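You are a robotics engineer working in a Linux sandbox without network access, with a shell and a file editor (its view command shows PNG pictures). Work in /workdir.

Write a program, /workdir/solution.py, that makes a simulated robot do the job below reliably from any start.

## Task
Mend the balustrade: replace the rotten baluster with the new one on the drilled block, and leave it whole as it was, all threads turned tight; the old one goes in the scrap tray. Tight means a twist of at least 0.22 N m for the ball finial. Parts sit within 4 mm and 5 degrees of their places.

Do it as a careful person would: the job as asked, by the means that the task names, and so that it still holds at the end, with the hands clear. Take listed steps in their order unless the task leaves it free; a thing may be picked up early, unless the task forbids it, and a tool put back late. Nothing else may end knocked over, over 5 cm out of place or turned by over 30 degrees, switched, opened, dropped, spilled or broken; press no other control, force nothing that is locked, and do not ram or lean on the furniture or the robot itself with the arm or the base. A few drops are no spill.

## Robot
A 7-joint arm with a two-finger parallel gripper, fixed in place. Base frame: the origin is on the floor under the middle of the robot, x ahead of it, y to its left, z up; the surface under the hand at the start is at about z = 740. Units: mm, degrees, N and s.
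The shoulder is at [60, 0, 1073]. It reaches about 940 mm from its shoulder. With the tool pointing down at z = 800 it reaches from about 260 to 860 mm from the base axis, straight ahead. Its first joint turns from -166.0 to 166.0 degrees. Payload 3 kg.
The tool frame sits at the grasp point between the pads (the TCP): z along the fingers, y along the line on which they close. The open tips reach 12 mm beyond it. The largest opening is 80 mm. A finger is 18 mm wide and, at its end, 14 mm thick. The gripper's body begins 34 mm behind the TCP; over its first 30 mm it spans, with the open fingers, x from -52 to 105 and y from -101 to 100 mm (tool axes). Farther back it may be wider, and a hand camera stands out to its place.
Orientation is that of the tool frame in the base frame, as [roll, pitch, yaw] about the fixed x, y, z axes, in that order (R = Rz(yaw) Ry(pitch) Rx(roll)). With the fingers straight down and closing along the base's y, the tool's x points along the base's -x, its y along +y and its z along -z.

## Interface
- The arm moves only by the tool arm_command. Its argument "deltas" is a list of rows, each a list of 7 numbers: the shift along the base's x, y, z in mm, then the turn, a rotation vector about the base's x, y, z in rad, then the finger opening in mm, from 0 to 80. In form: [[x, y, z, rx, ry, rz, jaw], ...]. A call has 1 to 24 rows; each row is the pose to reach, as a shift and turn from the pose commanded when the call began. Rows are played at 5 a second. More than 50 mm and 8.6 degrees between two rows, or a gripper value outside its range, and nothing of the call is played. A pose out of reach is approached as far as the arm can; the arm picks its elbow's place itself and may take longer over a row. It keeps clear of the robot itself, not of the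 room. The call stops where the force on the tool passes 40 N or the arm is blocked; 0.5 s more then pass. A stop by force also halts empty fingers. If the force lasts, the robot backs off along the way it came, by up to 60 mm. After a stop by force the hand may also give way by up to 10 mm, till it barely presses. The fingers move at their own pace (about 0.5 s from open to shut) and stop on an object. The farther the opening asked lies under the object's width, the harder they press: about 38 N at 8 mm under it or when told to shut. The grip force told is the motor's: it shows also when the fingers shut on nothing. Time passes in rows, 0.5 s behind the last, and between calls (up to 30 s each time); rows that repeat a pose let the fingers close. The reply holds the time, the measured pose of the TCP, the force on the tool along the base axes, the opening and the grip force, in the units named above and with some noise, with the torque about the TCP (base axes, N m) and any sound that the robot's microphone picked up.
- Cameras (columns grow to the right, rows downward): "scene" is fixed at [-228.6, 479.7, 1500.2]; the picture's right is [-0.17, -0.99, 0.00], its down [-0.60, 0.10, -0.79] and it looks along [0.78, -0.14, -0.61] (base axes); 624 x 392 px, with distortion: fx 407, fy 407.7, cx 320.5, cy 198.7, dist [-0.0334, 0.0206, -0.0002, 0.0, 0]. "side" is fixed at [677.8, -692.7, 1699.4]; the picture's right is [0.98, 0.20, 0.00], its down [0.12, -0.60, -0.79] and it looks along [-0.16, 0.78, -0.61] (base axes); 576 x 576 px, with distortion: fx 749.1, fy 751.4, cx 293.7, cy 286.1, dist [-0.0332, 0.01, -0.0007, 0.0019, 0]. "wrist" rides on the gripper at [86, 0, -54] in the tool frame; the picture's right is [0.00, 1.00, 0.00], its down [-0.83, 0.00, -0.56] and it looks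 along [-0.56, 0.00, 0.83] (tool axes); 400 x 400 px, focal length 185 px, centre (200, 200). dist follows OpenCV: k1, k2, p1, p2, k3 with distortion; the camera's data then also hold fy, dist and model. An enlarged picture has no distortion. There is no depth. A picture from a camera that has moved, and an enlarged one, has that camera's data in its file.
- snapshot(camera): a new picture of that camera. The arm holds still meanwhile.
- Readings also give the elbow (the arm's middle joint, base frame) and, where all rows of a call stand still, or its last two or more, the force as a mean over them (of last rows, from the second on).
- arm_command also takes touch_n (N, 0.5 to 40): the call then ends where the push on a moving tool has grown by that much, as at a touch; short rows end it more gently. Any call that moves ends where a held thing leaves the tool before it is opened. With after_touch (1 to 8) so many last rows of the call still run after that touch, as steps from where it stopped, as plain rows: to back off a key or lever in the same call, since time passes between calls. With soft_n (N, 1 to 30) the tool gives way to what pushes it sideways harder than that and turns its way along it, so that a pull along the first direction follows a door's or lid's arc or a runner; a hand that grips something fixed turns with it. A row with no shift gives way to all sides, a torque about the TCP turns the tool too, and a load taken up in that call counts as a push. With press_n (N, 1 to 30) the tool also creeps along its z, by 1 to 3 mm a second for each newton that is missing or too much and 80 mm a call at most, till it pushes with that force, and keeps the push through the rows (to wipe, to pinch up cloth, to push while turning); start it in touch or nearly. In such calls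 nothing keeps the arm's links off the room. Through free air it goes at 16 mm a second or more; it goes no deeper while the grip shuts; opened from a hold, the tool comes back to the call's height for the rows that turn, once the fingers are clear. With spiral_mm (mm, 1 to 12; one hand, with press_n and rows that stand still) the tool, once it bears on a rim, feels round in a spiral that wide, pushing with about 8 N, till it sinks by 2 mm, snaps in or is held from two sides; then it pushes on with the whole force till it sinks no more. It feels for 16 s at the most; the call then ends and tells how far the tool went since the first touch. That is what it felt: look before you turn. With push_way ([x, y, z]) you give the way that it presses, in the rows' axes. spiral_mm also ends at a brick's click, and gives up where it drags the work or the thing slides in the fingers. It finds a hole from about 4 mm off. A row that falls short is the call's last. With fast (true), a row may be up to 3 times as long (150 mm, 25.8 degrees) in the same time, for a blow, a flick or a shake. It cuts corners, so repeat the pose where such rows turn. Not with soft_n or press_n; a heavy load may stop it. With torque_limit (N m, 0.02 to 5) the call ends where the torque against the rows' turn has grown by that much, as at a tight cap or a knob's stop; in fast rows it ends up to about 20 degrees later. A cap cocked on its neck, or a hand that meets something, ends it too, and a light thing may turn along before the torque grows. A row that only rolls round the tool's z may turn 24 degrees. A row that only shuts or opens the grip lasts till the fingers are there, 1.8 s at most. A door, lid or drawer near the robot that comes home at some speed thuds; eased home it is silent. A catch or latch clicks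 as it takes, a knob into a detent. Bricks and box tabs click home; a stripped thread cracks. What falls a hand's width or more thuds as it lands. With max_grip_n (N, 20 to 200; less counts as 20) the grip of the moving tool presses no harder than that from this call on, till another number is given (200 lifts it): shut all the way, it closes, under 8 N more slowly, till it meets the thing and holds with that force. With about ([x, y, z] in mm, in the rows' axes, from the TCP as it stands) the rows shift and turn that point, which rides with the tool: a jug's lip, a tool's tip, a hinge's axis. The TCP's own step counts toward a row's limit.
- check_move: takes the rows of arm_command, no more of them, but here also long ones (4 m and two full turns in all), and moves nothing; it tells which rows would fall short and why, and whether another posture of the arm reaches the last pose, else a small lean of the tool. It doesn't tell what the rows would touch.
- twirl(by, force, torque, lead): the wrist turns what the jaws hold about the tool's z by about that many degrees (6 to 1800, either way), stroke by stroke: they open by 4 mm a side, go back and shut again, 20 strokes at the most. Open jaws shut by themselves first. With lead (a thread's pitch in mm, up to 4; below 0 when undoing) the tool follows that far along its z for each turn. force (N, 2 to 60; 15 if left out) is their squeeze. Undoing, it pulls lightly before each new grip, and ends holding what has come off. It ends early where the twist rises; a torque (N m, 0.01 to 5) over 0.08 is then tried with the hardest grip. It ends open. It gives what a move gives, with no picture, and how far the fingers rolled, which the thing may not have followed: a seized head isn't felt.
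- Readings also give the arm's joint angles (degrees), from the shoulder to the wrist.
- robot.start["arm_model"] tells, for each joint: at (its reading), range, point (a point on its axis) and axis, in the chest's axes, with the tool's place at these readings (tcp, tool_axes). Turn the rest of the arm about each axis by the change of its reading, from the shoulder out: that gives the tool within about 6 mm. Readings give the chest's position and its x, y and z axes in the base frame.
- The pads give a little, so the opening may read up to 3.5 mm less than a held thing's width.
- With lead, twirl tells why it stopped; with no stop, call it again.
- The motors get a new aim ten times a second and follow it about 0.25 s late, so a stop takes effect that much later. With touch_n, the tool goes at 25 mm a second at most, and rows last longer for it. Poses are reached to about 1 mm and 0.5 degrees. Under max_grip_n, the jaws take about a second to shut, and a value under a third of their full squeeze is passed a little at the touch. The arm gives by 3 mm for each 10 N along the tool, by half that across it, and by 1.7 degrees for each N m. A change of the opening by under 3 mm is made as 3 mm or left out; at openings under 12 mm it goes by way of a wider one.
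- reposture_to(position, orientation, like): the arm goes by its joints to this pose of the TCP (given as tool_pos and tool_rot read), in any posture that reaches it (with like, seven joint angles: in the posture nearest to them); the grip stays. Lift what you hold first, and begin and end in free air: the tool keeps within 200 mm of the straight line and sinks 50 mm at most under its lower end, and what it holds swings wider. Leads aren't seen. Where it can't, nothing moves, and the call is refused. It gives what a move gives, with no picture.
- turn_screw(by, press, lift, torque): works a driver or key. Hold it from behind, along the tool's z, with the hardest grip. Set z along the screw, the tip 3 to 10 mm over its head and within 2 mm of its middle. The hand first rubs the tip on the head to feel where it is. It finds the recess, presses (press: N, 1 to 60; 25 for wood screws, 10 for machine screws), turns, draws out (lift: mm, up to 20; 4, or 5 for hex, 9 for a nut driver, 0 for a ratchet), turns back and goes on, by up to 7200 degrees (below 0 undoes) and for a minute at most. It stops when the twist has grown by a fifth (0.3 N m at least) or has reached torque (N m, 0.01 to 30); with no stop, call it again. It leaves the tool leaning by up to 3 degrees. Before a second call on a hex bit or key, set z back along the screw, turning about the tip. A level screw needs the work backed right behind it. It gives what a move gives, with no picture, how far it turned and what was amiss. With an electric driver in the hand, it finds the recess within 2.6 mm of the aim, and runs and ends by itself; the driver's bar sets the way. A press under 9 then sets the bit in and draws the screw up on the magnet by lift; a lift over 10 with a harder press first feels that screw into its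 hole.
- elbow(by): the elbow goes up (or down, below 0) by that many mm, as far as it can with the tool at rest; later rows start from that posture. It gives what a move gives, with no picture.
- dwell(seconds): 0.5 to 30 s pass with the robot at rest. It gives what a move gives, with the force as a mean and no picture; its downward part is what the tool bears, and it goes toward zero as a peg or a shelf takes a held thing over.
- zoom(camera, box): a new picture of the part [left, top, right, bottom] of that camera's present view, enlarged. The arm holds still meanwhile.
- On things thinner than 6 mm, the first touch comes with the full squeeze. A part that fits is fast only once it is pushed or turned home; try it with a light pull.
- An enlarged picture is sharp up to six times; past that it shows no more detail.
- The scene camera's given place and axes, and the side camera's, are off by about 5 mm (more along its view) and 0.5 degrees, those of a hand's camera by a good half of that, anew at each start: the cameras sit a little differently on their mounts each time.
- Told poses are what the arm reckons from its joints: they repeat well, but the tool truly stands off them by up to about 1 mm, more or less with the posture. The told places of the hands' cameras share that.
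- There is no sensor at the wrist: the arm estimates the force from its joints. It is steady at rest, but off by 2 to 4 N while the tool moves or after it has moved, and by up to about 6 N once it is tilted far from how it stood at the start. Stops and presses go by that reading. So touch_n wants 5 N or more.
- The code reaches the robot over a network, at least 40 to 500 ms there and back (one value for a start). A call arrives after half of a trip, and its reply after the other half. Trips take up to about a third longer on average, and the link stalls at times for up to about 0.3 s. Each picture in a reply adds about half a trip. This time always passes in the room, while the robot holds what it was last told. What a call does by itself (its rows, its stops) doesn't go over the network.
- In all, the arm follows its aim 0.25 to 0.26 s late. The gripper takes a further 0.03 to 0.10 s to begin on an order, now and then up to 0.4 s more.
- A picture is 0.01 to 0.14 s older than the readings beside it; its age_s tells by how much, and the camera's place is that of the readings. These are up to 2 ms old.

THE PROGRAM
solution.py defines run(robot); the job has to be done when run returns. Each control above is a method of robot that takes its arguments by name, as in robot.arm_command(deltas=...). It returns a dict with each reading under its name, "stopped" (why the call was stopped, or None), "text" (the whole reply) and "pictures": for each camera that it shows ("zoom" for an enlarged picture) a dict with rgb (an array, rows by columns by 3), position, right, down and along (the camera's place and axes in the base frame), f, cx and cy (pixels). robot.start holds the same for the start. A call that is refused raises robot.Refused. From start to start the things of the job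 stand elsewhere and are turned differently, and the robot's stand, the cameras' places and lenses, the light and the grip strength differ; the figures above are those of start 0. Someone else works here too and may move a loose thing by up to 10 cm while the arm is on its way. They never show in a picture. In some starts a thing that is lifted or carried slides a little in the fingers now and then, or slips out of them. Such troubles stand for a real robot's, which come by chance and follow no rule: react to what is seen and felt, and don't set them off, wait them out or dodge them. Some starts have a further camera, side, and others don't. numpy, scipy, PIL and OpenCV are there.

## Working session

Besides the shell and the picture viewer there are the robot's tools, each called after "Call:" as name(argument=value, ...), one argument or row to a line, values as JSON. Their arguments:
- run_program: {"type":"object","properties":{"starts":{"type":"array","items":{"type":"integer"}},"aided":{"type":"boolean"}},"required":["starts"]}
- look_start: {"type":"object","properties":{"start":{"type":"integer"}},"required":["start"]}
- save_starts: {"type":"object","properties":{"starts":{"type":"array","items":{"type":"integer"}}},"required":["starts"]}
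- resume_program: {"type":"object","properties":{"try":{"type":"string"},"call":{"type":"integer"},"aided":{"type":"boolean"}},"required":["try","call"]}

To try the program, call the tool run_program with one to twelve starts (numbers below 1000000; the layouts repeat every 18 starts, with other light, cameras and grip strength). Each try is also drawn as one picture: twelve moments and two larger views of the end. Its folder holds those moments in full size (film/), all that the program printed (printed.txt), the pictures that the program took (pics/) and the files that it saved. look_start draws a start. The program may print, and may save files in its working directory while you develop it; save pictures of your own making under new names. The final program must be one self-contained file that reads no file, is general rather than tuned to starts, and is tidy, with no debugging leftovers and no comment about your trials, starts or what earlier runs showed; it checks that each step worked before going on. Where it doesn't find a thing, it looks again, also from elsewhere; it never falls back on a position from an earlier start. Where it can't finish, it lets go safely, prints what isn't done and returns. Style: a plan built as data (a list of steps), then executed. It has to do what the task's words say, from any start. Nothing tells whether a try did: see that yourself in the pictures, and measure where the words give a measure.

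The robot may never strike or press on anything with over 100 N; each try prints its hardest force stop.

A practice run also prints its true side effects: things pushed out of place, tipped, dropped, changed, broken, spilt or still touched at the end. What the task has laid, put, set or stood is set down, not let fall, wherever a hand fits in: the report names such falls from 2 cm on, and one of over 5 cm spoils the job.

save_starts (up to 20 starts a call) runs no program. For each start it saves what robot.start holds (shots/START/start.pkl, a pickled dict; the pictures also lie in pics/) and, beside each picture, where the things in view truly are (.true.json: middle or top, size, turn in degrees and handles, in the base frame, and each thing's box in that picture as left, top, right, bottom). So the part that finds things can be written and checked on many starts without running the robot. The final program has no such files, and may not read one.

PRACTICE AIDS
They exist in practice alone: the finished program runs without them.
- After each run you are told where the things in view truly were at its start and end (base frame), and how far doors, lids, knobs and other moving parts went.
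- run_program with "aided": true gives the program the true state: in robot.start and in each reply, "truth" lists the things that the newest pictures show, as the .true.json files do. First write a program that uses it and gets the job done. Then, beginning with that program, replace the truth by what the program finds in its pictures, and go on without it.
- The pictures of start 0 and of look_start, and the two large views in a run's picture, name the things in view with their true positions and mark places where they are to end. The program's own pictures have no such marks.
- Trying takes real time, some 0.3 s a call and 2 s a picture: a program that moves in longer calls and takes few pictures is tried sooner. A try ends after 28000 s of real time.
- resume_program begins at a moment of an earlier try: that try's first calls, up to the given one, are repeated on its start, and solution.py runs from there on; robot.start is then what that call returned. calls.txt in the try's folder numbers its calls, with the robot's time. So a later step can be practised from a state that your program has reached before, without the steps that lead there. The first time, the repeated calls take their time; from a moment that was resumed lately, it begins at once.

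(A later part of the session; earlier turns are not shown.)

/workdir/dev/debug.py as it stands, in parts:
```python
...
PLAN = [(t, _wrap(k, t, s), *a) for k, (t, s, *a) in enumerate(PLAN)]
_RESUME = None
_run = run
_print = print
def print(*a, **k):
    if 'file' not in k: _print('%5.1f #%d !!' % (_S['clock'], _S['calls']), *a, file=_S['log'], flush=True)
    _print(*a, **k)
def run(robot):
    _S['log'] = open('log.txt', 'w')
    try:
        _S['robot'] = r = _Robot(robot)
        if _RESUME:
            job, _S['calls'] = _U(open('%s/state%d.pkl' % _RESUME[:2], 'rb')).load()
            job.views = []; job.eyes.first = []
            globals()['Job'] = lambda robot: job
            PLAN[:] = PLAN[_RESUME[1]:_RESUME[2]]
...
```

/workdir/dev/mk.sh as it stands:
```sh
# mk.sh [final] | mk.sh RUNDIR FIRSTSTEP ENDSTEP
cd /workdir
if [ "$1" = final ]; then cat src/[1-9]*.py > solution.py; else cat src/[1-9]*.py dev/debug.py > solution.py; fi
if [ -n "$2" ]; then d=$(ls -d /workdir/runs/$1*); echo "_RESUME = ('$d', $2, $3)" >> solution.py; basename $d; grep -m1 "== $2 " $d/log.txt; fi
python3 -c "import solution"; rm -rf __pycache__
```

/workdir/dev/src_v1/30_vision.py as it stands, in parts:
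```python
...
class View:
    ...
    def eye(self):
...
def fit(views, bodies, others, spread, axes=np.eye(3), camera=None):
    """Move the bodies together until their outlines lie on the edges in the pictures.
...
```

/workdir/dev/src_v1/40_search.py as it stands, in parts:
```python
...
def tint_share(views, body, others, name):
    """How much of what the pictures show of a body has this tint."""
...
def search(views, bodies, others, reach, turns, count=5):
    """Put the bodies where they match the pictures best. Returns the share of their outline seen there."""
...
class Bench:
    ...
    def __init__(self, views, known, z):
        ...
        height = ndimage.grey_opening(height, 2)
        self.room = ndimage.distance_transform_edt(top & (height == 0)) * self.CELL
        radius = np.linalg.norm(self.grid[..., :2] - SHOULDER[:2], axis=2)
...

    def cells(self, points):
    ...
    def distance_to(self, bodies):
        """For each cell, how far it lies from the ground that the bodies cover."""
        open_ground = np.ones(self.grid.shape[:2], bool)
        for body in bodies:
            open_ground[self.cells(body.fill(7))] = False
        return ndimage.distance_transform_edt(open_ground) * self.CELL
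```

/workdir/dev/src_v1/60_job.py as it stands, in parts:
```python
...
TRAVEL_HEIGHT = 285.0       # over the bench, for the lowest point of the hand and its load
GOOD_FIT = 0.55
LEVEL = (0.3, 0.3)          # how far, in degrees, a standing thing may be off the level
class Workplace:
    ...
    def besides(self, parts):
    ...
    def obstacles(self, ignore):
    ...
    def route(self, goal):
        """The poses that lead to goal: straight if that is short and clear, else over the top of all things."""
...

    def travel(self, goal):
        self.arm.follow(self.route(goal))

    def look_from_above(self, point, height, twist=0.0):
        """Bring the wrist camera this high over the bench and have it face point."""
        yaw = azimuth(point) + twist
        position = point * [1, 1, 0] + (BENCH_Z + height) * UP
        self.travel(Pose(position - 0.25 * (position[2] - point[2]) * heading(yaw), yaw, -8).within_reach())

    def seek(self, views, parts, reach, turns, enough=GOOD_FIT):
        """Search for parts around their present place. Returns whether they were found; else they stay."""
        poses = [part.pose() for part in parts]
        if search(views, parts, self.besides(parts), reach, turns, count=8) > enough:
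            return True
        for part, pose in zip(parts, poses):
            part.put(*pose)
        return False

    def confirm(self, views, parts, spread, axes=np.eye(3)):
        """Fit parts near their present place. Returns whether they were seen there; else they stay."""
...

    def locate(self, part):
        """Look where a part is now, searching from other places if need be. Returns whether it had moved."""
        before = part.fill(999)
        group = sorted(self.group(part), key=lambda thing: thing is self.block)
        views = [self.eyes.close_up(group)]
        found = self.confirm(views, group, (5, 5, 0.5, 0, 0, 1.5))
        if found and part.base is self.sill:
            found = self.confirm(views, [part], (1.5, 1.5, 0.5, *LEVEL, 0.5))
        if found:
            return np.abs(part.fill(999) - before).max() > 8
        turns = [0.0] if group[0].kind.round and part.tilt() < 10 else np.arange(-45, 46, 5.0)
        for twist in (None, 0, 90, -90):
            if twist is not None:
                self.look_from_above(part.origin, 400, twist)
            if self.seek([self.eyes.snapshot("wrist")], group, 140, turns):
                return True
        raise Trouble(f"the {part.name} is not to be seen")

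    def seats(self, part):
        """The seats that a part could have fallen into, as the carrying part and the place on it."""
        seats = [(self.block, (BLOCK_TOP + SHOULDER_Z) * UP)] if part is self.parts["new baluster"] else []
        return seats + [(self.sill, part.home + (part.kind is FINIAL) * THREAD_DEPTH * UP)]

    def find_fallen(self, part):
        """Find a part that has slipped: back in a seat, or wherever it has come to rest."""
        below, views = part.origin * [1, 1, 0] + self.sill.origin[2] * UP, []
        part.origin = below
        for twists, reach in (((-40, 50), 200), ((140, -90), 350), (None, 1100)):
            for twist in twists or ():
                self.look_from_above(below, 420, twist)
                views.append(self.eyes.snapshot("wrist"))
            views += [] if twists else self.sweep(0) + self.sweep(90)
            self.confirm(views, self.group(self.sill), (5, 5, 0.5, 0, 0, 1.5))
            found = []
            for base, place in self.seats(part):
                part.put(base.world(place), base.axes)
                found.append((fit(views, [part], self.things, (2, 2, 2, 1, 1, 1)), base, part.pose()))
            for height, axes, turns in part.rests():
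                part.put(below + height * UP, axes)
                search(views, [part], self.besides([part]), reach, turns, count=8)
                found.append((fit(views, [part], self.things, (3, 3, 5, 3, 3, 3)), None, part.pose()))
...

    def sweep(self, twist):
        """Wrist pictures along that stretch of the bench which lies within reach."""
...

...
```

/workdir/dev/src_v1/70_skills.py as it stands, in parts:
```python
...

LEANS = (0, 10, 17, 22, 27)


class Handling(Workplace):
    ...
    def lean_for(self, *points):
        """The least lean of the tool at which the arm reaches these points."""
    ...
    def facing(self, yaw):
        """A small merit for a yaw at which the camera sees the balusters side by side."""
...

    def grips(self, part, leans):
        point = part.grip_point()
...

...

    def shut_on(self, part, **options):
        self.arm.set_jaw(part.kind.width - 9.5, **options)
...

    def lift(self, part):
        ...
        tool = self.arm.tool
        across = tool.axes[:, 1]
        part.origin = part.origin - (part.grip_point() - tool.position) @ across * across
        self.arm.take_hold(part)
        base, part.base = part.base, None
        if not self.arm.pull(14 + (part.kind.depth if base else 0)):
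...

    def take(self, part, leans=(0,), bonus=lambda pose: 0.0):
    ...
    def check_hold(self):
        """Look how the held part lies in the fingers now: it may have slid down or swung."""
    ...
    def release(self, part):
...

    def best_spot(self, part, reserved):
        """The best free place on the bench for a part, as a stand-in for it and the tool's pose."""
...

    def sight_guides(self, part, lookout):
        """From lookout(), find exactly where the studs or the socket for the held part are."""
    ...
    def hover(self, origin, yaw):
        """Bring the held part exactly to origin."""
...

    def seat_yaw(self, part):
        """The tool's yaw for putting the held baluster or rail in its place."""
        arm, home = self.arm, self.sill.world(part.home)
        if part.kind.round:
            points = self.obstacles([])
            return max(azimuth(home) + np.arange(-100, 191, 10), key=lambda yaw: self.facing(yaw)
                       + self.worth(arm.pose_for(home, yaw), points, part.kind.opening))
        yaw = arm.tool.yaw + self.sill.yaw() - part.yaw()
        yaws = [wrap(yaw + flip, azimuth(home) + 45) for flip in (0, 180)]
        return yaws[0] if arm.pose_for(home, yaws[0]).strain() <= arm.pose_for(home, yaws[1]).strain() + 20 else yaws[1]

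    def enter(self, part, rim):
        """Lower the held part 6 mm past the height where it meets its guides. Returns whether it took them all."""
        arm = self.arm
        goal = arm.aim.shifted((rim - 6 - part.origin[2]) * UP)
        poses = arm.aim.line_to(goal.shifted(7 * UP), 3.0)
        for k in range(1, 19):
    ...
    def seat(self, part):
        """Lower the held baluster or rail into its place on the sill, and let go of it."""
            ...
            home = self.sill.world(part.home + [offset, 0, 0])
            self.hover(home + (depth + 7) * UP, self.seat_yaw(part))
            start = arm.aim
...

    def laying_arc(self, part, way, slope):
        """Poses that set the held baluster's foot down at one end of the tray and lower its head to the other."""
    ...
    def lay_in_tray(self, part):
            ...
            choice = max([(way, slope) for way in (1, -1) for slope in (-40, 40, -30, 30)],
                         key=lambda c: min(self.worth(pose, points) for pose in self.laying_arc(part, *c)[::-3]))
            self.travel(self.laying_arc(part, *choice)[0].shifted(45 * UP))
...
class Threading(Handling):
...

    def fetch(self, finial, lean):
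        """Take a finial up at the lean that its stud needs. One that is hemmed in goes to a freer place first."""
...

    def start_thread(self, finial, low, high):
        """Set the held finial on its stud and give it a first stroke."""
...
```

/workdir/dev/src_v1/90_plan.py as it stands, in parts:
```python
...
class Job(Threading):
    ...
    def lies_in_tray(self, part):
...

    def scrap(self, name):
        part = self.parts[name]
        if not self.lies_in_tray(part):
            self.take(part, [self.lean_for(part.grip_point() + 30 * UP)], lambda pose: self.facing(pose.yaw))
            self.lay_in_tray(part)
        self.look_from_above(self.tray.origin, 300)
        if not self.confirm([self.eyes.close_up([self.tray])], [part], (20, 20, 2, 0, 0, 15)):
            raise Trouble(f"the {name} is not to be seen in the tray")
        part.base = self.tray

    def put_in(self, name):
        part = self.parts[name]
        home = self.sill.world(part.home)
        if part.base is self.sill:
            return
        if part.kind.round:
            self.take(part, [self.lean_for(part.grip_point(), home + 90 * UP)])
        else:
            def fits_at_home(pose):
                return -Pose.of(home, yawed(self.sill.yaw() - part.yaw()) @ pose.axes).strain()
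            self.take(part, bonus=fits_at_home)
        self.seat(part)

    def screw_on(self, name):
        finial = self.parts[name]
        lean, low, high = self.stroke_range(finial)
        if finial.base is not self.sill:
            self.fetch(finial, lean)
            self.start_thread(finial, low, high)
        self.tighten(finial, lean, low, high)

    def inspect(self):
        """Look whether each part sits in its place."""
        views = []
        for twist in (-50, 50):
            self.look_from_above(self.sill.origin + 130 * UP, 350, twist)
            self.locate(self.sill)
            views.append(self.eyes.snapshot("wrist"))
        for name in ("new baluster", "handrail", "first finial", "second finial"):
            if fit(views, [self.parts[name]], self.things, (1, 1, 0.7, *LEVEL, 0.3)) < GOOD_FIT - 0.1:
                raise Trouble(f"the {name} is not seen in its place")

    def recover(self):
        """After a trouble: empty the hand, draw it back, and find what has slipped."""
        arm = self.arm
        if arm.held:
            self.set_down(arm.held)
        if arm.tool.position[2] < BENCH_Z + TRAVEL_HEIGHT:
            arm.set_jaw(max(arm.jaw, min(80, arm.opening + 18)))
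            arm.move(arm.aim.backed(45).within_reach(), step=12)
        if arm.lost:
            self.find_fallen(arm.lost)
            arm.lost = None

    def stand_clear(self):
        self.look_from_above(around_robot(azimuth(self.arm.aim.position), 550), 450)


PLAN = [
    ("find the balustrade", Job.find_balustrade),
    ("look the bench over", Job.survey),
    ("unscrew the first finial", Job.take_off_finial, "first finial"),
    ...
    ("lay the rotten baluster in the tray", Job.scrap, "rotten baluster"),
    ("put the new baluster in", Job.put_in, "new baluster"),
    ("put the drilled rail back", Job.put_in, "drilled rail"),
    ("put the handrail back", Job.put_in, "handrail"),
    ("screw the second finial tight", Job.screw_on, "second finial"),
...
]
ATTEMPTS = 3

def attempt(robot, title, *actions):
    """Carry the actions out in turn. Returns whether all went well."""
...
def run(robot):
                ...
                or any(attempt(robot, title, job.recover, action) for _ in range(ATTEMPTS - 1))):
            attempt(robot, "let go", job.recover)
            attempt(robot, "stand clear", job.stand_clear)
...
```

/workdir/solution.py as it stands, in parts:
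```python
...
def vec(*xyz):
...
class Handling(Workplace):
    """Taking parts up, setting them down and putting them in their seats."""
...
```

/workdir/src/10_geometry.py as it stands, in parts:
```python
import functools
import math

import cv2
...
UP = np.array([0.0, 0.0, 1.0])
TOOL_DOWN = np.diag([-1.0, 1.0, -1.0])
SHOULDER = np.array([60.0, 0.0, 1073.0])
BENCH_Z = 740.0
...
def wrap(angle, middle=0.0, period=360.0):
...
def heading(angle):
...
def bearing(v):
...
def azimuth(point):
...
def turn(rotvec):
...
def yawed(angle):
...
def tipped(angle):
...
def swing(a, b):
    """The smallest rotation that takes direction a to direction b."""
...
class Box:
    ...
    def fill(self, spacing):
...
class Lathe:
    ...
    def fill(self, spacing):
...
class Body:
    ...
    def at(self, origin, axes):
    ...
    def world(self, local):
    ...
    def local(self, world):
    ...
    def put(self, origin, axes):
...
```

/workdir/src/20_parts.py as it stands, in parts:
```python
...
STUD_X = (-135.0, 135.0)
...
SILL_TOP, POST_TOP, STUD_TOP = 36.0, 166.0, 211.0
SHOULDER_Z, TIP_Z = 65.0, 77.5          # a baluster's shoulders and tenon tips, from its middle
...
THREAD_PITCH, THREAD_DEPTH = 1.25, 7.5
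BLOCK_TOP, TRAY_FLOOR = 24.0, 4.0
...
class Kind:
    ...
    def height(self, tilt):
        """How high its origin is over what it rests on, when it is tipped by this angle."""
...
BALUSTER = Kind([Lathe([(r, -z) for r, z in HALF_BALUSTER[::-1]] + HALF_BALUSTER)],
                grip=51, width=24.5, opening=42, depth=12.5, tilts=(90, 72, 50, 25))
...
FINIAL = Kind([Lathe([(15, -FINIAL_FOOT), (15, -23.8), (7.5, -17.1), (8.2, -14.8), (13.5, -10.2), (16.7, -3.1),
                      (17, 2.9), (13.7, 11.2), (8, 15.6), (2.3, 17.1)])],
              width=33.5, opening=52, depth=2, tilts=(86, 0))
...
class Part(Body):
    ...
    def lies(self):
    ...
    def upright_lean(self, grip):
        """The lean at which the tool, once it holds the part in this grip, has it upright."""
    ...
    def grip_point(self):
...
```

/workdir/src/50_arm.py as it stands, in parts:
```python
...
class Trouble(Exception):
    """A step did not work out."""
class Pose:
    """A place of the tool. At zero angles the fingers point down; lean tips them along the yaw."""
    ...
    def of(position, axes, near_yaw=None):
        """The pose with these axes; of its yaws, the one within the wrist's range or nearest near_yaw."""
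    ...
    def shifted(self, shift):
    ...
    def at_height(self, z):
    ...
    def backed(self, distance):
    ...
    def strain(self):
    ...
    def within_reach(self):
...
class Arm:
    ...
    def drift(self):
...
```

```bash
cd /workdir && cat > dev/ed.py <<'E'
def edit(path, *pairs):
    path='/workdir/src/'+path if '/' not in path else path
    s=open(path).read()
    for a,b in pairs:
        assert s.count(a)==1,(path,a[:80],s.count(a))
        s=s.replace(a,b)
    open(path,'w').write(s)
def between(path,start,end,new):
    path='/workdir/src/'+path
    s=open(path).read(); assert s.count(start)==1,(start,s.count(start)); i=s.index(start); j=s.index(end,i+1) if end else len(s)
    open(path,'w').write(s[:i]+new+s[j:])
E
python3 - <<'E'
exec(open('/workdir/dev/ed.py').read())
between('60_job.py','    def travel(self, goal):','    def look_from_above','''    def travel(self, goal):
        arm = self.arm
        if abs(arm.drift()) > 40 and np.linalg.norm((goal.position - arm.aim.position)[:2]) > 160:
            arm.follow(self.route(arm.aim.at_height(BENCH_Z + 480).within_reach()))
            arm.straighten()
        arm.follow(self.route(goal))

    def choose(self, options):
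        """Of options (merit, poses to go through, ...), the best one that the joints allow."""
        options = sorted(options, key=lambda option: -option[0])
        for option in options[:20] if len(options) > 1 else []:
            merit, poses = option[:2]
            if merit > options[0][0] - 25 and self.arm.reaches(self.route(poses[0]) + poses[1:]):
                return option
        return options[0]

''')
between('60_job.py','    def locate(self, part):','    def sweep(self','''    def locate(self, part):
        """Look where a part is now, searching from other places if need be. Returns whether it had moved."""
        before = part.fill(999)
        group = sorted(self.group(part), key=lambda thing: thing is self.block)
        views = [self.eyes.close_up(group)]
        found = self.confirm(views, group, (5, 5, 0.5, 0, 0, 10 if part.kind is FINIAL and part.lies() else 1.5))
        if found and part.base is self.sill:
            found = self.confirm(views, [part], (1.5, 1.5, 0.5, *LEVEL, 0.5))
        if found:
            return np.abs(part.fill(999) - before).max() > 8
        turns = np.arange(-45, 46, 5.0) if len(group[0].turns()) > 1 else [0.0]
        for twist in (None, 0, 90, -90):
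            if twist is not None:
                self.look_from_above(part.origin, 400, twist)
            if self.seek([self.eyes.snapshot("wrist")], group, 140, turns):
                return True
        if part in self.parts.values():
            self.find_anew(part)
        elif not self.seek(self.sweep(0) + self.sweep(90), group, 600, turns):
            raise Trouble(f"the {part.name} is not to be seen")
        return True

    def seats(self, part):
        """How a part could sit on its seat after a fall, also halfway down: the carrying part, place and axes."""
        home, depth = part.home, part.kind.depth
        if part.kind is FINIAL:
            return [(self.sill, home + THREAD_DEPTH * UP, np.eye(3))]
        if part.kind is BALUSTER:
            on_block = (self.block, (BLOCK_TOP + SHOULDER_Z) * UP, np.eye(3))
            return [(self.sill, home, np.eye(3)), on_block] if home is not None else [on_block]
        ends = np.linspace(0, depth, 5)
        return [(self.sill, home + (a + b) / 2 * UP, turn([0, (a - b) / np.ptp(STUD_X), 0])) for a in ends for b in ends]

    def find_rest(self, views, part, reach):
        """Put a part where and how it matches the pictures best. Returns the share of its outline seen there."""
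        below, found = part.origin * [1, 1, 0] + self.sill.origin[2] * UP, []

        def rate(base, spread):
            seen = fit(views, [part], self.things, spread)
            found.append((seen + 0.5 * tint_share(views, part, self.things, part.tint), seen, base, part.pose()))

        for base, place, axes in self.seats(part):
            part.put(base.world(place), base.axes @ axes)
            rate(base, (2, 2, 3, 1, 1, 1))
        for tilt in part.kind.tilts:
            for level in (0, SILL_TOP) if part.kind.round else (0,):
                part.put(below + (level + part.kind.height(tilt)) * UP, tipped(tilt))
                if search(views, [part], self.besides([part]), reach, part.turns(), count=8):
                    rate(None, (3, 3, 4, *(LEVEL if tilt in (0, part.kind.tilts[0]) else (8, 8)), 4))
        _, seen, part.base, pose = max(found, key=lambda entry: entry[0])
        part.put(*pose)
        return seen

    def find_anew(self, part):
        """Find a part that has fallen or been moved: back in a seat, or wherever it has come to rest."""
        last, views = part.pose(), []
        for twists, reach in (((-40, 50), 200), ((140, -90), 350), ((), 1100)):
            for twist in twists:
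                self.look_from_above(last[0] * [1, 1, 0] + BENCH_Z * UP, 420, twist)
                views.append(self.eyes.snapshot("wrist"))
            views += [] if twists else self.sweep(0) + self.sweep(90)
            part.base = None
            self.confirm(views, self.group(self.sill), (5, 5, 0.5, 0, 0, 1.5))
            if self.find_rest(views, part, reach) > GOOD_FIT - 0.15:
                closer = []
                for twist in (-70, 30, 130):
                    self.look_from_above(part.origin, 330, twist)
                    closer.append(self.eyes.close_up([part]))
                if self.find_rest(closer, part, 40) > GOOD_FIT:
                    return
            part.put(*last)
        raise Trouble(f"the {part.name} is not to be found")

''')

between('70_skills.py','    def grips(self, part, leans):','    def shut_on(','''    def grips(self, part, leans=(0,)):
        """The poses in which the fingers can take a part."""
        point = part.grip_point()
        if not part.kind.round:
            return [Pose.of(point, part.axes @ yawed(flip) @ TOOL_DOWN) for flip in (0, 180)]
        if not part.lies():
            return [Pose(point, azimuth(point) + twist, lean) for twist in range(-100, 191, 10) for lean in leans]
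        grips, ball = [], part.kind is FINIAL
        for end in (1, -1) if not ball and part.tilt() > 80 else (1,):
            point, foot = part.world(end * part.kind.grip * UP), bearing(-end * part.axes[:, 2])
            for askew in (0, -30, 30) if ball else (0,):
                for side, lean in LYING_GRIPS + ball * [(0, -20), (0, -40), (180, 20)]:
                    grips.append(Pose(point, wrap(foot + side + askew, azimuth(point) + 45), lean).backed(6.5))
        return grips

    def reach_for(self, part, grips, bonus=lambda pose: 0.0):
        """Bring the open fingers round a part, in the best of the poses that grips() gives for it."""
        arm = self.arm

        def nearest(grip):
            return min(grips(), key=lambda pose: np.linalg.norm(np.r_[pose.angles - grip.angles,
                                                                      pose.position - grip.position]))

        for _ in range(5):
            points, arm.jaw = self.obstacles([part]), part.kind.opening
            _, (grip,) = self.choose([(self.worth(pose, points) + bonus(pose), [pose]) for pose in grips()])
            lookout = grip.backed(65) if part.kind.round else grip.shifted(150 * UP + 50 * grip.axes[:, 0])
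            self.travel(lookout.within_reach())
            if self.locate(part):
                continue
            grip = nearest(grip)
            self.travel(grip.backed(42))
            if not arm.feel(grip, 8) and self.confirm([self.eyes.close_up([part])], [part], (2, 2, 0.5, *LEVEL, 1)):
                arm.move(nearest(grip))
                return
            arm.move(grip.backed(42))
        raise Trouble(f"the fingers did not get round the {part.name}")

''')
edit('70_skills.py',
('''LEANS = (0, 10, 17, 22, 27)
''','''LEANS = (0, 10, 17, 22, 27)
LYING_GRIPS = [(0, 0), (0, 12), (0, 24), (180, 0), (180, -22), (180, -44)]     # yaw from a part's foot, and lean
'''),
('''        across = tool.axes[:, 1]
        part.origin = part.origin -''','''        across = tool.axes[:, 1]
        if part.kind is BALUSTER and part.local(tool.position)[2] < 0:
            part.axes = part.axes @ tipped(180)
        part.origin = part.origin -'''))
between('70_skills.py','    def best_spot(self','    def sight_guides(','''    def resting_tilt(self, part):
        """How to tip the held part for the bench: upright, or near it, where the hand has room for that; else flat."""
        lean = self.arm.pose_for(part.origin, 0).lean
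        flat, least = -math.copysign(part.kind.tilts[0], lean), np.clip(lean, -56, 30) - lean
        if part.kind is BALUSTER:
            return flat if -48 < lean + flat < 28 else 0.0
        return least if abs(least) < 20 else flat

    def free_places(self, part, reserved, twists):
        """Free places on the bench for a part, as merit, place and the tool's yaw; the roomy ones come first."""
        bench, hull, others = self.bench, part.kind.hull, self.besides([part])
        room = np.minimum(bench.room, bench.distance_to(others + reserved))
        tall = [thing for thing in others if thing.fill(999)[:, 2].max() > BENCH_Z + 100]
        elbow_room = np.minimum(bench.distance_to(tall), bench.distance_from(bench.height >= 100) + 60)
        places = bench.grid[::2, ::2][room[::2, ::2] > 30]
        places = places[np.abs(np.linalg.norm((places - SHOULDER)[:, :2], axis=1) - 560) < 190]
        sides = np.array([azimuth(place) for place in places])
        length = {FINIAL: 0.0, BALUSTER: TIP_Z}.get(part.kind, hull.high[0] - hull.high[1] / 2)
        spine, options = np.linspace(-length, length, 23)[:, None, None], []
        for twist in twists:
            ways = np.array([heading(side + twist) for side in sides]).reshape(-1, 3)
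            margins = room[bench.cells(places + spine * ways)].min(0) - hull.high[1]
            merits = (np.minimum(margins, 50) + 0.25 * np.minimum(elbow_room[bench.cells(places)], 210)
                      - 0.02 * np.linalg.norm(places - self.sill.origin, axis=1))
            options += [(merits[k], places[k], sides[k] + twist) for k in np.flatnonzero(margins > 12)]
        if not options:
            raise Trouble(f"there is no room on the bench for the {part.name}")
        spread = np.random.default_rng(0).uniform(0, 12, len(options))
        return [options[k] for k in np.argsort([-option[0] for option in options] - spread)[:300]]

    def spot_for_rail(self, rail, reserved):
        """A stand-in for a rail at the place on the bench that would suit it best."""
        points, best = self.obstacles([rail]), (-math.inf, None)
        for merit, place, yaw in self.free_places(rail, reserved, range(-90, 181, 10)):
            spot = rail.at(place + rail.kind.height(0) * UP, yawed(yaw))
            pose = Pose(spot.origin + rail.kind.grip * UP, yaw)
            if merit + 40 - pose.strain() > best[0]:
                best = max(best, (merit + self.worth(pose, points, rail.kind.opening), spot), key=lambda b: b[0])
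        return best[1]

    def parking(self, part, tilt):
        """Where to put the held part, and the tool's yaw there. That leaves room for the rails still to come off."""
        arm, points, reserved, options = self.arm, self.obstacles([]), [], [(-math.inf,)]
        for rail in self.things:
            if rail.base is self.sill and not rail.kind.round and self.parts["new baluster"].base is not self.sill:
                reserved.append(self.spot_for_rail(rail, reserved))
        outward = 5 < arm.pose_for(part.origin, 0).lean < 28
        twists = range(-40, 41, 20) if outward else range(-90, 181, 30 if part.kind.round else 10)
        for merit, place, yaw in self.free_places(part, reserved, twists):
            origin = place + part.kind.height(tilt) * UP
            poses = [arm.pose_for(origin, yaw, tilt)]
            if abs(tilt) > 45:
                poses.append(Pose(poses[0].position, yaw, 24 if tilt > 0 else -44))
            if merit + 40 - poses[0].strain() > max(option[0] for option in options) - 5:
                worth = min(self.worth(pose, points, part.kind.opening) for pose in poses)
                options.append((merit + worth, poses[:1], origin, yaw))
        return self.choose(options[1:])[2:]

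    def set_down(self, part):
        """Put the held part on a free place on the bench."""
        arm = self.arm
        for _ in range(3):
            tilt = self.resting_tilt(part)
            origin, yaw = self.parking(part, tilt)
            self.travel(arm.pose_for(origin + 55 * UP, yaw, tilt))
            self.check_hold()
            tilt = self.resting_tilt(part)
            origin[2] = self.bench.z + part.kind.height(tilt)
            arm.move(arm.pose_for(origin + 50 * UP, yaw, tilt))
            arm.feel(arm.pose_for(origin - 2 * UP, yaw, tilt), 6)
            if part.origin[2] < origin[2] + 3.5:
                part.put(part.origin * [1, 1, 0] + origin[2] * UP, part.axes if part.kind.round and part.lies()
                         else yawed(part.yaw()))
                return self.release(part)
            self.bench.room[self.bench.distance_to([part]) < 20] = 0
            arm.move(arm.aim.shifted(50 * UP))
        raise Trouble(f"the {part.name} could not be set down")

''')
between('70_skills.py','    def seat_yaw(self','    def enter(','''    def seat_yaw(self, part):
        """The tool's yaw for putting the held baluster or rail in its place."""
        arm, home = self.arm, self.sill.world(part.home)
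        if part.kind.round:
            points = self.obstacles([])
            poses = [arm.pose_for(home, yaw) for yaw in self.socket_yaws(home)]
            return self.choose([(self.facing(pose.yaw) + self.worth(pose, points, part.kind.opening),
                                 [pose.shifted(40 * UP), pose]) for pose in poses])[1][0].yaw
        yaw = arm.tool.yaw + self.sill.yaw() - part.yaw()
        yaws = [wrap(yaw + flip, azimuth(home) + 45) for flip in (0, 180)]
        return yaws[0] if arm.pose_for(home, yaws[0]).strain() <= arm.pose_for(home, yaws[1]).strain() + 20 else yaws[1]

    def socket_yaws(self, home):
        return wrap(self.sill.yaw() + np.arange(0, 360, 10), azimuth(home) + 45)

''')
edit('70_skills.py',
("            self.hover(home + (depth + 7) * UP, self.seat_yaw(part))","            self.hover(home + (depth + 7) * UP, arm.aim.yaw if part.kind.round else self.seat_yaw(part))"))
between('70_skills.py','    def laying_arc(self','\n\n# -----','''    def laying_path(self, part, way, slope):
        """Poses that set the held baluster's foot down at one end of the tray and lower its head to the other."""
        along = way * self.tray.axes[:, 1]
        yaw = wrap(bearing(along * np.sign(slope)), azimuth(self.tray.origin) + 45)
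        if abs(slope) == 90:
            return [self.arm.pose_for(self.tray.world((0, 0, TRAY_FLOOR + z)), yaw, slope) for z in (25, 19, 15, 12)]
        foot = self.tray.world((0, 0, TRAY_FLOOR + 2)) + 76 * along
        tip = (part.world(-TIP_Z * UP) - self.arm.tool.position) @ self.arm.tool.axes
        length, lean = math.hypot(tip[0], tip[2]), slope - math.degrees(math.atan2(-tip[0], tip[2]))
        rises = np.linspace(math.radians(90 - abs(slope)), math.asin(29 / length), 12)
        return [Pose(foot + length * (math.sin(rise) * UP - math.cos(rise) * along), yaw, lean)
                for rise, lean in zip(rises, np.linspace(lean, math.copysign(24, slope), 12))]

    def lay_in_tray(self, part):
        """Lay the held baluster down in the tray; in a light grip it swivels as its foot touches."""
        arm = self.arm
        self.look_from_above(self.tray.origin, 440)
        self.locate(self.tray)
        self.check_hold()
        for _ in range(4):
            points, options = self.obstacles([self.tray]), []
            for way, slope in itertools.product((1, -1), (-90, 90, -40, 40, -30, 30)):
                path = self.laying_path(part, way, slope)
                if abs(path[0].lean) < 50:
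                    worth = min(self.worth(pose, points, load=False) for pose in path[::-3])
                    options.append((worth + 10 * (abs(slope) == 90), path, way, slope))
            _, path, way, slope = self.choose(options)
            self.travel(path[0].shifted(45 * UP))
            if not self.locate(self.tray):
                break
        self.check_hold()
        path = self.laying_path(part, way, slope)
        arm.feel(path[0].shifted(6 * UP), 10)
        arm.set_jaw(arm.jaw, max_grip_n=20)
        arm.play(path, touch_n=14)
        if arm.tool.position[2] > path[-1].position[2] + 12:
            raise Trouble(f"the {part.name} did not go down into the tray")
        part.put(self.tray.world((0, 0, TRAY_FLOOR + 13)), swing(UP, -way * self.tray.axes[:, 1]))
        self.release(part)
''')
edit('70_skills.py',("self.worth(pose, points, load=False)","self.worth(pose, points)"))
between('70_skills.py','    def fetch(self','    def start_thread(','''    def stand_up(self, finial):
        """Bring a lying finial onto its foot. If it lies awkwardly for that, it is laid out in a free place first."""
        def rights_it(pose):
            return 38.0 * (abs(finial.upright_lean(pose)) < 65 and abs(pose.axes[:, 1] @ finial.axes[:, 2]) < 0.2)

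        for _ in range(4):
            if not finial.lies():
                return
            self.take(finial, bonus=rights_it)
            self.set_down(finial)
            self.find_anew(finial)
        raise Trouble(f"the {finial.name} does not stand")

    def fetch(self, finial, lean):
        """Take a finial up at the lean that its stud needs. One that is hemmed in goes to a freer place first."""
        for leans in (LEANS, LEANS, [lean]):
            self.stand_up(finial)
            self.take(finial, leans, lambda pose: 30.0 * (pose.lean == lean))
            if abs(self.arm.pose_for(finial.origin, 0).lean - lean) < 3 or len(leans) == 1:
                return
            self.set_down(finial)

''')
edit('10_geometry.py',("import functools\n","import functools\nimport itertools\n"))
edit('40_search.py',
('''        return ndimage.distance_transform_edt(open_ground) * self.CELL''','''        return self.distance_from(covered)

    def distance_from(self, cells):
        return ndimage.distance_transform_edt(~cells) * self.CELL'''),
('''        open_ground = np.ones(self.grid.shape[:2], bool)
        for body in bodies:
            open_ground[self.cells(body.fill(7))] = False
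''','''        covered = np.zeros(self.grid.shape[:2], bool)
        for body in bodies:
            covered[self.cells(body.fill(7))] = True
'''),
("self.room = ndimage.distance_transform_edt(top & (height == 0)) * self.CELL","self.room = self.distance_from(~top | (height > 0))"))

between('90_plan.py','    def scrap(self','    def screw_on(','''    def scrap(self, name):
        part = self.parts[name]
        if part is not self.arm.held and not self.lies_in_tray(part):
            self.take(part, [self.lean_for(part.grip_point() + 30 * UP)],
                      lambda pose: self.facing(pose.yaw) - 0.3 * abs(pose.lean))
        if part is self.arm.held:
            self.lay_in_tray(part)
        self.look_from_above(self.tray.origin, 300)
        if not self.confirm([self.eyes.close_up([self.tray])], [part], (20, 20, 2, 0, 0, 15)):
            self.find_anew(part)
        if not self.lies_in_tray(part):
            raise Trouble(f"the {name} does not lie in the tray")
        part.base = self.tray

    def sits(self, part):
        """Whether a baluster or rail is in its place on the sill."""
        ends = np.array([(-100, 0, 0), (100, 0, 0)]) * (not part.kind.round)
        return part.base is self.sill and np.abs(self.sill.local(part.world(ends)) - ends - part.home).max() < 3

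    def put_baluster_in(self, name):
        part = self.parts[name]
        home = self.sill.world(part.home)
        points = self.obstacles([part])

        @functools.cache
        def suits_socket(lean):
            poses = [Pose(home + part.kind.grip * UP, yaw, lean).backed(6) for yaw in self.socket_yaws(home)]
            worth = max(self.worth(pose, points, part.kind.opening) for pose in poses) if abs(lean) < 75 else 0
            return 38 * np.clip(worth / 5, 0, 1)

        for _ in range(3):
            if self.sits(part):
                return
            if part is not self.arm.held:
                self.take(part, [self.lean_for(part.grip_point(), home + 90 * UP)],
                          lambda pose: part.lies() and suits_socket(round(part.upright_lean(pose))))
            if abs(self.arm.pose_for(home, 0).lean) < 75:
                return self.seat(part)
            self.set_down(part)
        raise Trouble(f"the {name} cannot be brought upright")

    def put_rail_back(self, name):
        rail = self.parts[name]

        def suits_sill(pose):
            return -Pose.of(self.sill.world(rail.home), yawed(self.sill.yaw() - rail.yaw()) @ pose.axes).strain()

        if not self.sits(rail):
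            self.take(rail, bonus=suits_sill)
            self.seat(rail)

''')
between('90_plan.py','    def recover(self','    def stand_clear','''    def recover(self):
        """After a trouble: draw the hand back, and find what has slipped. Only a baluster stays in the hand."""
        arm = self.arm
        if arm.held and arm.held.kind is not BALUSTER:
            self.set_down(arm.held)
        if arm.held:
            arm.set_jaw(arm.jaw, max_grip_n=200)
        elif arm.tool.position[2] < BENCH_Z + TRAVEL_HEIGHT:
            arm.set_jaw(max(arm.jaw, min(80, arm.opening + 18)))
            arm.move(arm.aim.backed(45).within_reach(), step=12)
        if arm.lost:
            self.find_anew(arm.lost)
            arm.lost = None

    def let_go(self):
        if self.arm.held:
            self.set_down(self.arm.held)

''')
edit('90_plan.py',
('Job.put_in, "new baluster"','Job.put_baluster_in, "new baluster"'),
('Job.put_in, "drilled rail"','Job.put_rail_back, "drilled rail"'),
('Job.put_in, "handrail"','Job.put_rail_back, "handrail"'),
('attempt(robot, "let go", job.recover)','attempt(robot, "let go", job.let_go)'),
("ATTEMPTS = 3","ATTEMPTS = 4"))
E
sh dev/mk.sh 024_start12 12 99; grep -n '== \|!!' runs/024_start12/log.txt | cut -c1-120; python3 --version
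```

```text
024_start12
667.4 #310 == 12 screw the first finial tight
1:  0.0 #0 == 0 find the balustrade
23: 19.1 #8 == 1 look the bench over
38: 35.0 #16 == 2 unscrew the first finial
85:139.6 #61 !! unscrew the first finial: the first finial slipped out
101:150.1 #66 == 2 unscrew the first finial
102:150.1 #66 == 3 unscrew the second finial
154:268.3 #116 == 4 lift the handrail off
170:299.1 #130 == 5 lift the drilled rail off
187:332.5 #145 == 6 find the rotten baluster
190:337.5 #148 == 7 lay the rotten baluster in the tray
215:388.2 #171 == 8 put the new baluster in
239:435.0 #194 == 9 put the drilled rail back
261:482.0 #215 == 10 put the handrail back
283:523.1 #236 == 11 screw the second finial tight
359:667.4 #310 == 12 screw the first finial tight
391:718.4 #341 !! screw the first finial tight: the fingers did not get round the first finial
394:721.2 #343 == 12 screw the first finial tight
425:766.4 #373 !! screw the first finial tight: the fingers did not get round the first finial
428:769.2 #375 == 12 screw the first finial tight
459:814.9 #405 !! screw the first finial tight: the fingers did not get round the first finial
463:822.3 #408 !! Not done: screw the first finial tight; check the balustrade; stand clear
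Python 3.13.15
```

```bash
cd /workdir && python3 - <<'E'
exec(open('/workdir/dev/ed.py').read())
edit('dev/debug.py',
("            job.views = []; job.eyes.first = []\n","            job.views = []; job.eyes.first = [job.eyes.snapshot('scene')]; job.arm.joints = vec(*robot.start['joint angles'])\n"),
("_RESUME = None\n","""_RESUME = None
_DROPS = []
_lift = Handling.lift
def _l(self, part):
    _lift(self, part)
    for d in list(_DROPS):
        if d[0] == part.name:
            _DROPS.remove(d); a = self.arm
            a.move(Pose(a.aim.position + vec(*d[1]), a.aim.yaw, a.aim.lean + d[2], a.aim.roll))
            a.held = None; a.lost = part; a.set_jaw(min(80, part.kind.width + 25)); raise Trouble('dropped ' + part.name)
Handling.lift = _l
"""))
E
cat >> dev/mk.sh <<'E'
if [ -n "$DROPS" ]; then echo "_DROPS[:] = [$DROPS]" >> solution.py; fi
E
cat > dev/lg.sh <<'E'
# lg.sh RUN [from-step] : compact log
d=$(ls -d /workdir/runs/$1*|head -1); awk -v k="== ${2:-}" 'index($0,k){f=1} f' $d/log.txt | grep -v 'search<' | grep -v 'stroke<' | grep -v 'rate<' | sed -E 's/ Tz [-0-9.]+//; s/ +/ /g; s/\[ /[/g' | cut -c1-${W:-170}
E
sh dev/mk.sh 024_start12 12 99
```

```text
024_start12
667.4 #310 == 12 screw the first finial tight
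```

Call:
resume_program(
  try="024_start12",
  call=310,
  aided=true,
)

```text
start 12: the program ran to its end; ended at 914 s after 132 calls; force stops 0; side effects: none; picture: runs/031_start12/film.png
truly, at the start (base frame, mm): balustrade sill middle [516.0, 411.0, 846.0], turned -75.0 degrees; baluster middle [495.0, 490.0, 841.0], turned -75.0 degrees; baluster middle [721.0, 227.0, 829.0], turned -67.0 degrees; baluster middle [523.0, 385.0, 841.0], turned -75.0 degrees; baluster middle [537.0, 333.0, 841.0], turned -75.0 degrees; drilled rail middle [516.0, 411.0, 913.0], turned -75.0 degrees; handrail middle [516.0, 411.0, 931.0], turned -75.0 degrees; ball finial middle [481.0, 542.0, 965.0], turned -75.0 degrees; ball finial middle [551.0, 281.0, 965.0], turned -75.0 degrees; rotten baluster middle [509.0, 437.0, 841.0], turned -75.0 degrees; scrap tray top [289.0, 571.0, 744.0], turned -45.0 degrees
truly, at the end (base frame, mm): balustrade sill middle [537.0, 404.0, 846.0], turned -82.0 degrees; baluster middle [525.0, 484.0, 841.0], turned -82.0 degrees; baluster middle [533.0, 430.0, 841.0], turned -138.0 degrees; baluster middle [540.0, 378.0, 841.0], turned -82.0 degrees; baluster middle [548.0, 324.0, 841.0], turned -82.0 degrees; drilled rail middle [537.0, 404.0, 913.0], turned -82.0 degrees; handrail middle [537.0, 404.0, 931.0], turned -82.0 degrees; ball finial middle [518.0, 538.0, 965.0], turned -7.0 degrees; ball finial middle [556.0, 270.0, 965.0], turned -70.0 degrees; rotten baluster middle [282.0, 568.0, 757.0], turned -44.0 degrees; scrap tray top [289.0, 572.0, 744.0], turned -45.0 degrees
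The balustrade is mended.
```

```bash
cd /workdir && sh dev/lg.sh 031 | grep -v 'shut_on\|tighten<screw' | head -90
```

```text
 0.0 #311 == 12 screw the first finial tight
674.7 #313 travel<reach_for<take 24 [405.5 489. 809.4] F [-0.5 -0.9 0.5] w 52.1 J -66 -62 124 104 9 52 -72 sw 48
674.7 #314 fit0 confirm<locate v1 first finial 1 0.91 [443. 455. 758.3] yaw -167.3 tilt 85.0 d [1.5 0.9 1.1] true [444.0, 447.0, 756.0] 178.0 86
676.3 #315 travel<reach_for<take 2 [417.6 482.3 794.6] F [-5.6 0.9 3.1] w 52.1 J -68 -63 125 103 10 52 -72 sw 49
677.7 #316 reach_for<take<stand_up 9 {'touch_n': 8} [420.5 479.5 791.7] F [-1.1 -3. -1.1] w 52.1 stopped in row 2: the force on the tool changed by as much as was asked; 
679.2 #317 reach_for<take<stand_up 9 {'touch_n': 8} [423.5 476.5 788.4] F [-0.9 -2.7 -1. ] w 52.1 stopped in row 3: the force on the tool changed by as much as was asked;
682.0 #318 reach_for<take<stand_up 8 {'touch_n': 8} [438.8 458.1 763.6] F [-5.2 -1.2 1.7] w 52.1 J -71 -66 127 104 11 47 -72 sw 50
682.0 #319 fit1 confirm<reach_for v2 first finial 1 0.88 [443.5 454.6 758.1] yaw -167.3 tilt 84.9 d [0.5 -0.3 -0.2] true [444.0, 447.0, 756.0] 178.0 86
683.4 #320 move<reach_for<take 1 [439.2 457.3 762.9] F [-4.5 -1.4 1.4] w 52.1 J -71 -66 127 104 11 47 -72 sw 50
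686.5 #322 pull<lift<_l 5 {'touch_n': 9} [440.5 457.1 777.2] F [-1.8 -2.2 -0.8] w 32.9 J -71 -65 126 104 11 49 -73 sw 49
694.5 #324 travel<set_down<stand_up 18 [440. 457.1 1219.9] F [-0.7 -1.7 -0.7] w 32.2 J -57 -37 97 86 -6 87 -90 sw 42
703.9 #329 travel<set_down<stand_up 24 [720.4 84.7 940.9] F [-0.5 0.6 -0.3] w 31.8 J -145 -46 129 91 76 90 -176 sw 35
706.1 #330 travel<set_down<stand_up 7 [720.4 84.7 829.4] F [-1. 0.3 -1.1] w 31.8 J -147 -58 131 89 84 87 -183 sw 40
706.1 #331 fit2 check_hold<set_down v3 first finial 1 0.73 [721.5 90.5 822.5] yaw -146.2 tilt 5.7 d [1.5 0.8 -2. ] true [720.0, 90.0, 817.0] 142.0 9
708.7 #332 move<set_down<stand_up 1 [719.2 83.8 826.8] F [-1. 0.1 -1.2] w 31.8 J -147 -58 131 89 84 88 -184 sw 40
712.7 #333 set_down<stand_up<fetch 10 {'touch_n': 6} [719.6 83.7 777.5] F [-1.2 -0.5 -0.6] w 31.8 stopped in row 10: the force on the tool changed by as much as was asked
713.9 #334 let_go<release<set_down 1 [718.6 84.1 777.4] F [-0.8 -0.2 -1.1] w 51.8 J -147 -65 131 86 89 88 -186 sw 44
715.5 #335 move<release<set_down 4 [722.8 52.6 808.8] F [-0.5 0.4 -1.6] w 51.8 J -149 -63 128 86 87 91 -185 sw 45
721.1 #336 travel<look_from_above<find_anew 24 [630.8 146. 1160.2] F [-0.4 0.3 -0.2] w 51.8 J -104 -53 80 89 55 106 13 sw 65
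724.8 #338 travel<look_from_above<find_anew 12 [664. 0.8 1160.3] F [-1.1 0.6 0. ] w 51.8 J -115 -41 91 88 33 91 -80 sw 51
724.8 #339 fit3 confirm<find_anew v5 sill 8 0.57 [531.1 405.4 738.8] yaw 100.2 tilt 0.0 d [13.2 -9.2 -0.1] true [536.0, 405.0, 846.0] -82.0 0
727.8 #340 travel<look_from_above<find_anew 3 [663.8 1.7 1219.4] F [-0.5 -0.5 1. ] w 51.8 J -119 -40 91 78 32 99 -79 sw 52
736.5 #345 travel<look_from_above<find_anew 19 [689. 159.1 1070.4] F [-0.5 -0.6 -0.2] w 51.8 J -111 -57 91 88 62 95 43 sw 64
740.2 #347 travel<look_from_above<find_anew 13 [664.5 45.9 1069.6] F [0.2 0.3 -0.9] w 51.8 J -112 -46 96 96 39 85 -59 sw 52
744.0 #349 travel<look_from_above<find_anew 13 [780.8 41.7 1070. ] F [-1.3 -1. -1. ] w 51.8 J -134 -43 120 78 33 72 -150 sw 40
751.1 #353 travel<reach_for<take 13 [723.6 92.6 833. ] F [-0.3 -0.2 1. ] w 51.8 J -125 -59 121 94 57 60 -80 sw 50
751.1 #354 fit51 confirm<locate v9 first finial 1 0.95 [723.8 91.2 769.3] yaw 0.0 tilt 0.0 d [-0.5 -0.9 1.1] true [723.0, 90.0, 763.0] 143.0 0
752.9 #355 travel<reach_for<take 2 [723.4 91.1 811. ] F [-0.3 -0.8 1. ] w 51.8 J -126 -61 123 94 59 58 -81 sw 51
755.8 #356 reach_for<take<fetch 9 {'touch_n': 8} [723.6 91. 769.3] F [-0.6 0.1 0.8] w 51.8 J -128 -65 126 92 61 55 -82 sw 51
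755.8 #357 fit52 confirm<reach_for v10 first finial 1 0.97 [723.7 91.3 769.2] yaw 0.0 tilt 0.2 d [-0.1 0.2 -0.1] true [723.0, 90.0, 763.0] 143.0 0
757.3 #358 move<reach_for<take 1 [723.6 91. 769.5] F [-0.6 0.1 0.8] w 51.8 J -128 -65 126 92 61 55 -82 sw 52
760.4 #360 pull<lift<_l 5 {'touch_n': 9} [723.3 91.5 783.4] F [-0.8 -0.5 -0.6] w 32.9 J -127 -64 125 93 61 56 -81 sw 51
765.6 #361 travel<sight_guides<start_thread 22 [723.3 91.4 1219.6] F [-1.6 0. 0. ] w 32.9 J -130 -41 106 62 40 100 -68 sw 51
775.4 #366 travel<sight_guides<start_thread 24 [554.9 272.8 1054.2] F [0. -0.6 1.5] w 32.9 J -78 -15 102 115 17 62 -202 sw 17
776.9 #367 travel<sight_guides<start_thread 4 [555.1 272.4 1004.1] F [-1.3 0.1 0.7] w 32.9 J -86 -18 111 119 20 55 -205 sw 18
776.9 #368 fit53 confirm<locate v11 sill 8 0.89 [537.3 406. 739.5] yaw 97.9 tilt 0.0 d [6.2 0.6 0.6] true [536.0, 405.0, 846.0] -82.0 0
778.6 #369 travel<sight_guides<start_thread 1 [556.1 272.2 1004.9] F [-1.2 0.6 -0.3] w 32.9 J -86 -18 111 118 20 56 -205 sw 18
778.6 #370 fit54 confirm<locate v12 sill 8 0.92 [537.5 406.1 739.5] yaw 97.9 tilt 0.0 d [0.2 0. 0.1] true [536.0, 405.0, 846.0] -82.0 0
778.6 #371 fit55 sight_guides<start_thread v13 guides 1 0.79 [536.9 405.4 739.5] yaw 97.9 tilt 0.0 d [-0.6 -0.7 0. ] 
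780.5 #372 travel<hover<start_thread 1 [555.3 270.7 985.4] F [-2. -0.9 0.6] w 32.9 J -88 -20 113 120 22 53 -207 sw 20
780.5 #373 fit56 check_hold<hover v14 first finial 1 0.97 [557.4 272.9 985.2] yaw 162.1 tilt 0.5 d [2.3 2.3 0.1] true [556.0, 272.0, 979.0] -55.0 0
782.5 #374 move<hover<start_thread 1 [553.4 269.6 985. ] F [-1.7 -0.6 0.1] w 32.9 J -89 -19 115 120 20 54 -205 sw 18
784.0 #375 start_thread<screw_on<f 4 {'touch_n': 8} [553.8 269.6 979.6] F [-1.3 -0.6 1.3] w 32.5 stopped in row 4: the force on the tool changed by as much as was asked; 
789.6 #376 screw_on<f<attempt 24 [556.8 271.6 979.7] F [-5.6 -5.3 9.2] w 32.5 J -77 -50 93 117 55 69 -46 sw 53
793.1 #377 screw_on<f<attempt 14 [555.2 269.9 979.3] F [-5.1 1.9 11. ] w 32.5 J -77 -65 87 116 66 81 57 sw 69
794.1 #378 move<start_thread<screw_on 1 [555.2 269.9 979.3] F [-4.3 2. 8.4] w 32.5 J -77 -65 87 116 66 81 57 sw 69
795.0 #379 move<comes_away<start_thread 1 [555.2 269.9 979.3] F [-3.2 2.5 -0.5] w 32.5 J -77 -65 87 116 66 81 57 sw 69
796.0 #380 move<comes_away<start_thread 1 [555.2 269.9 979.3] F [-4.3 2.3 6.2] w 32.5 J -77 -65 87 116 66 81 57 sw 69
797.6 #381 let_go<start_thread<screw_on 1 [555.1 270. 979.3] F [-0.9 0.3 1.2] w 52.5 J -77 -65 87 116 66 81 58 sw 69
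803.2 #382 travel<reach_for<grip_ball 24 [555.3 270.8 1018.7] F [-0.9 0. -1.2] w 52.5 J -76 -32 96 117 35 63 -114 sw 34
806.6 #383 travel<reach_for<grip_ball 13 [554.8 271.1 1042. ] F [-0.8 0.7 -1.5] w 52.5 J -84 -12 109 117 13 59 -201 sw 12
806.6 #384 fit57 confirm<locate v15 sill 9 0.87 [537.4 405.4 739.8] yaw 98.0 tilt 0.0 d [0.5 0. 0.3] true [537.0, 404.0, 846.0] -82.0 0
806.6 #384 fit58 confirm<locate v15 first finial 1 0.86 [555.9 271.3 977.2] yaw 98.0 tilt 0.0 d [-0.2 -0.2 0.3] true [555.0, 270.0, 971.0] 13.0 0
808.5 #385 travel<reach_for<grip_ball 2 [555.3 271.2 1018.9] F [-1.4 0.9 1.5] w 52.5 J -86 -15 111 118 16 56 -203 sw 15
811.5 #386 reach_for<grip_ball<tighten 9 {'touch_n': 8} [555.5 271.2 976.9] F [-0.7 -1. 0.5] w 52.5 J -90 -19 116 120 22 52 -207 sw 19
811.5 #387 fit59 confirm<reach_for v16 first finial 1 0.95 [556.1 271.1 977.3] yaw 98.0 tilt 0.1 d [0.2 -0.3 0.1] true [555.0, 270.0, 971.0] 13.0 0
812.8 #388 move<reach_for<grip_ball 1 [555.4 271.2 977. ] F [-0.6 -0.9 0.4] w 52.5 J -90 -19 116 120 22 52 -207 sw 19
890.5 #430 move<release<tighten 4 [555.4 270.5 1016. ] F [-0.2 0. 0.2] w 51.8 J -75 -44 91 115 47 70 -66 sw 48
890.5 #430 == 13 check the balustrade
893.5 #431 travel<look_from_above<inspect 11 [555.3 271.3 1220.8] F [-0.2 0.3 -0.3] w 51.8 J -75 -37 78 93 36 94 -60 sw 48
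905.6 #436 travel<look_from_above<inspect 14 [483. 414.8 1089.9] F [-0.3 0.1 0.5] w 51.8 J 12 11 32 102 0 72 54 sw -6
905.6 #437 fit60 confirm<locate v17 sill 9 0.89 [537.1 405.4 740. ] yaw 98.3 tilt 0.0 d [-0.3 -0.1 0.2] true [537.0, 404.0, 846.0] -82.0 0
910.0 #439 travel<look_from_above<inspect 13 [537.4 350. 1089.6] F [-1.1 -0.1 0.5] w 51.8 J 4 12 37 101 -13 74 -44 sw -9
910.0 #440 fit61 confirm<locate v19 sill 9 0.89 [537.6 405.5 739.7] yaw 98.3 tilt 0.0 d [0.4 0.1 -0.2] true [537.0, 404.0, 846.0] -82.0 0
910.0 #441 fit62 inspect<f v20 new baluster 1 0.76 [533.7 431.9 840.7] yaw 98.3 tilt 0.0 d [0.1 -0.2 -0. ] true [533.0, 430.0, 841.0] -138.0 0
910.0 #441 fit63 inspect<f v20 handrail 1 0.88 [537.7 405.5 930.5] yaw 98.4 tilt 0.2 d [0.2 0.1 -0.3] true [537.0, 404.0, 931.0] -82.0 0
910.0 #441 fit64 inspect<f v20 first finial 1 0.78 [556.9 271.7 970.5] yaw 98.3 tilt 0.1 d [0.1 -0. 0.3] true [556.0, 270.0, 965.0] -70.0 0
910.0 #441 fit65 inspect<f v20 second finial 1 0.84 [518.2 539.3 970.2] yaw 98.3 tilt 0.0 d [0.2 0.4 -0.2] true [518.0, 538.0, 965.0] -7.0 0
910.0 #441 == 14 stand clear
913.8 #442 travel<look_from_above<stand_clear 10 [412.4 258.9 1189.4] F [-0.4 0.4 -0.2] w 51.8 J -3 -21 33 118 10 87 -9 sw 15
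913.8 #442 !! The balustrade is mended.
```

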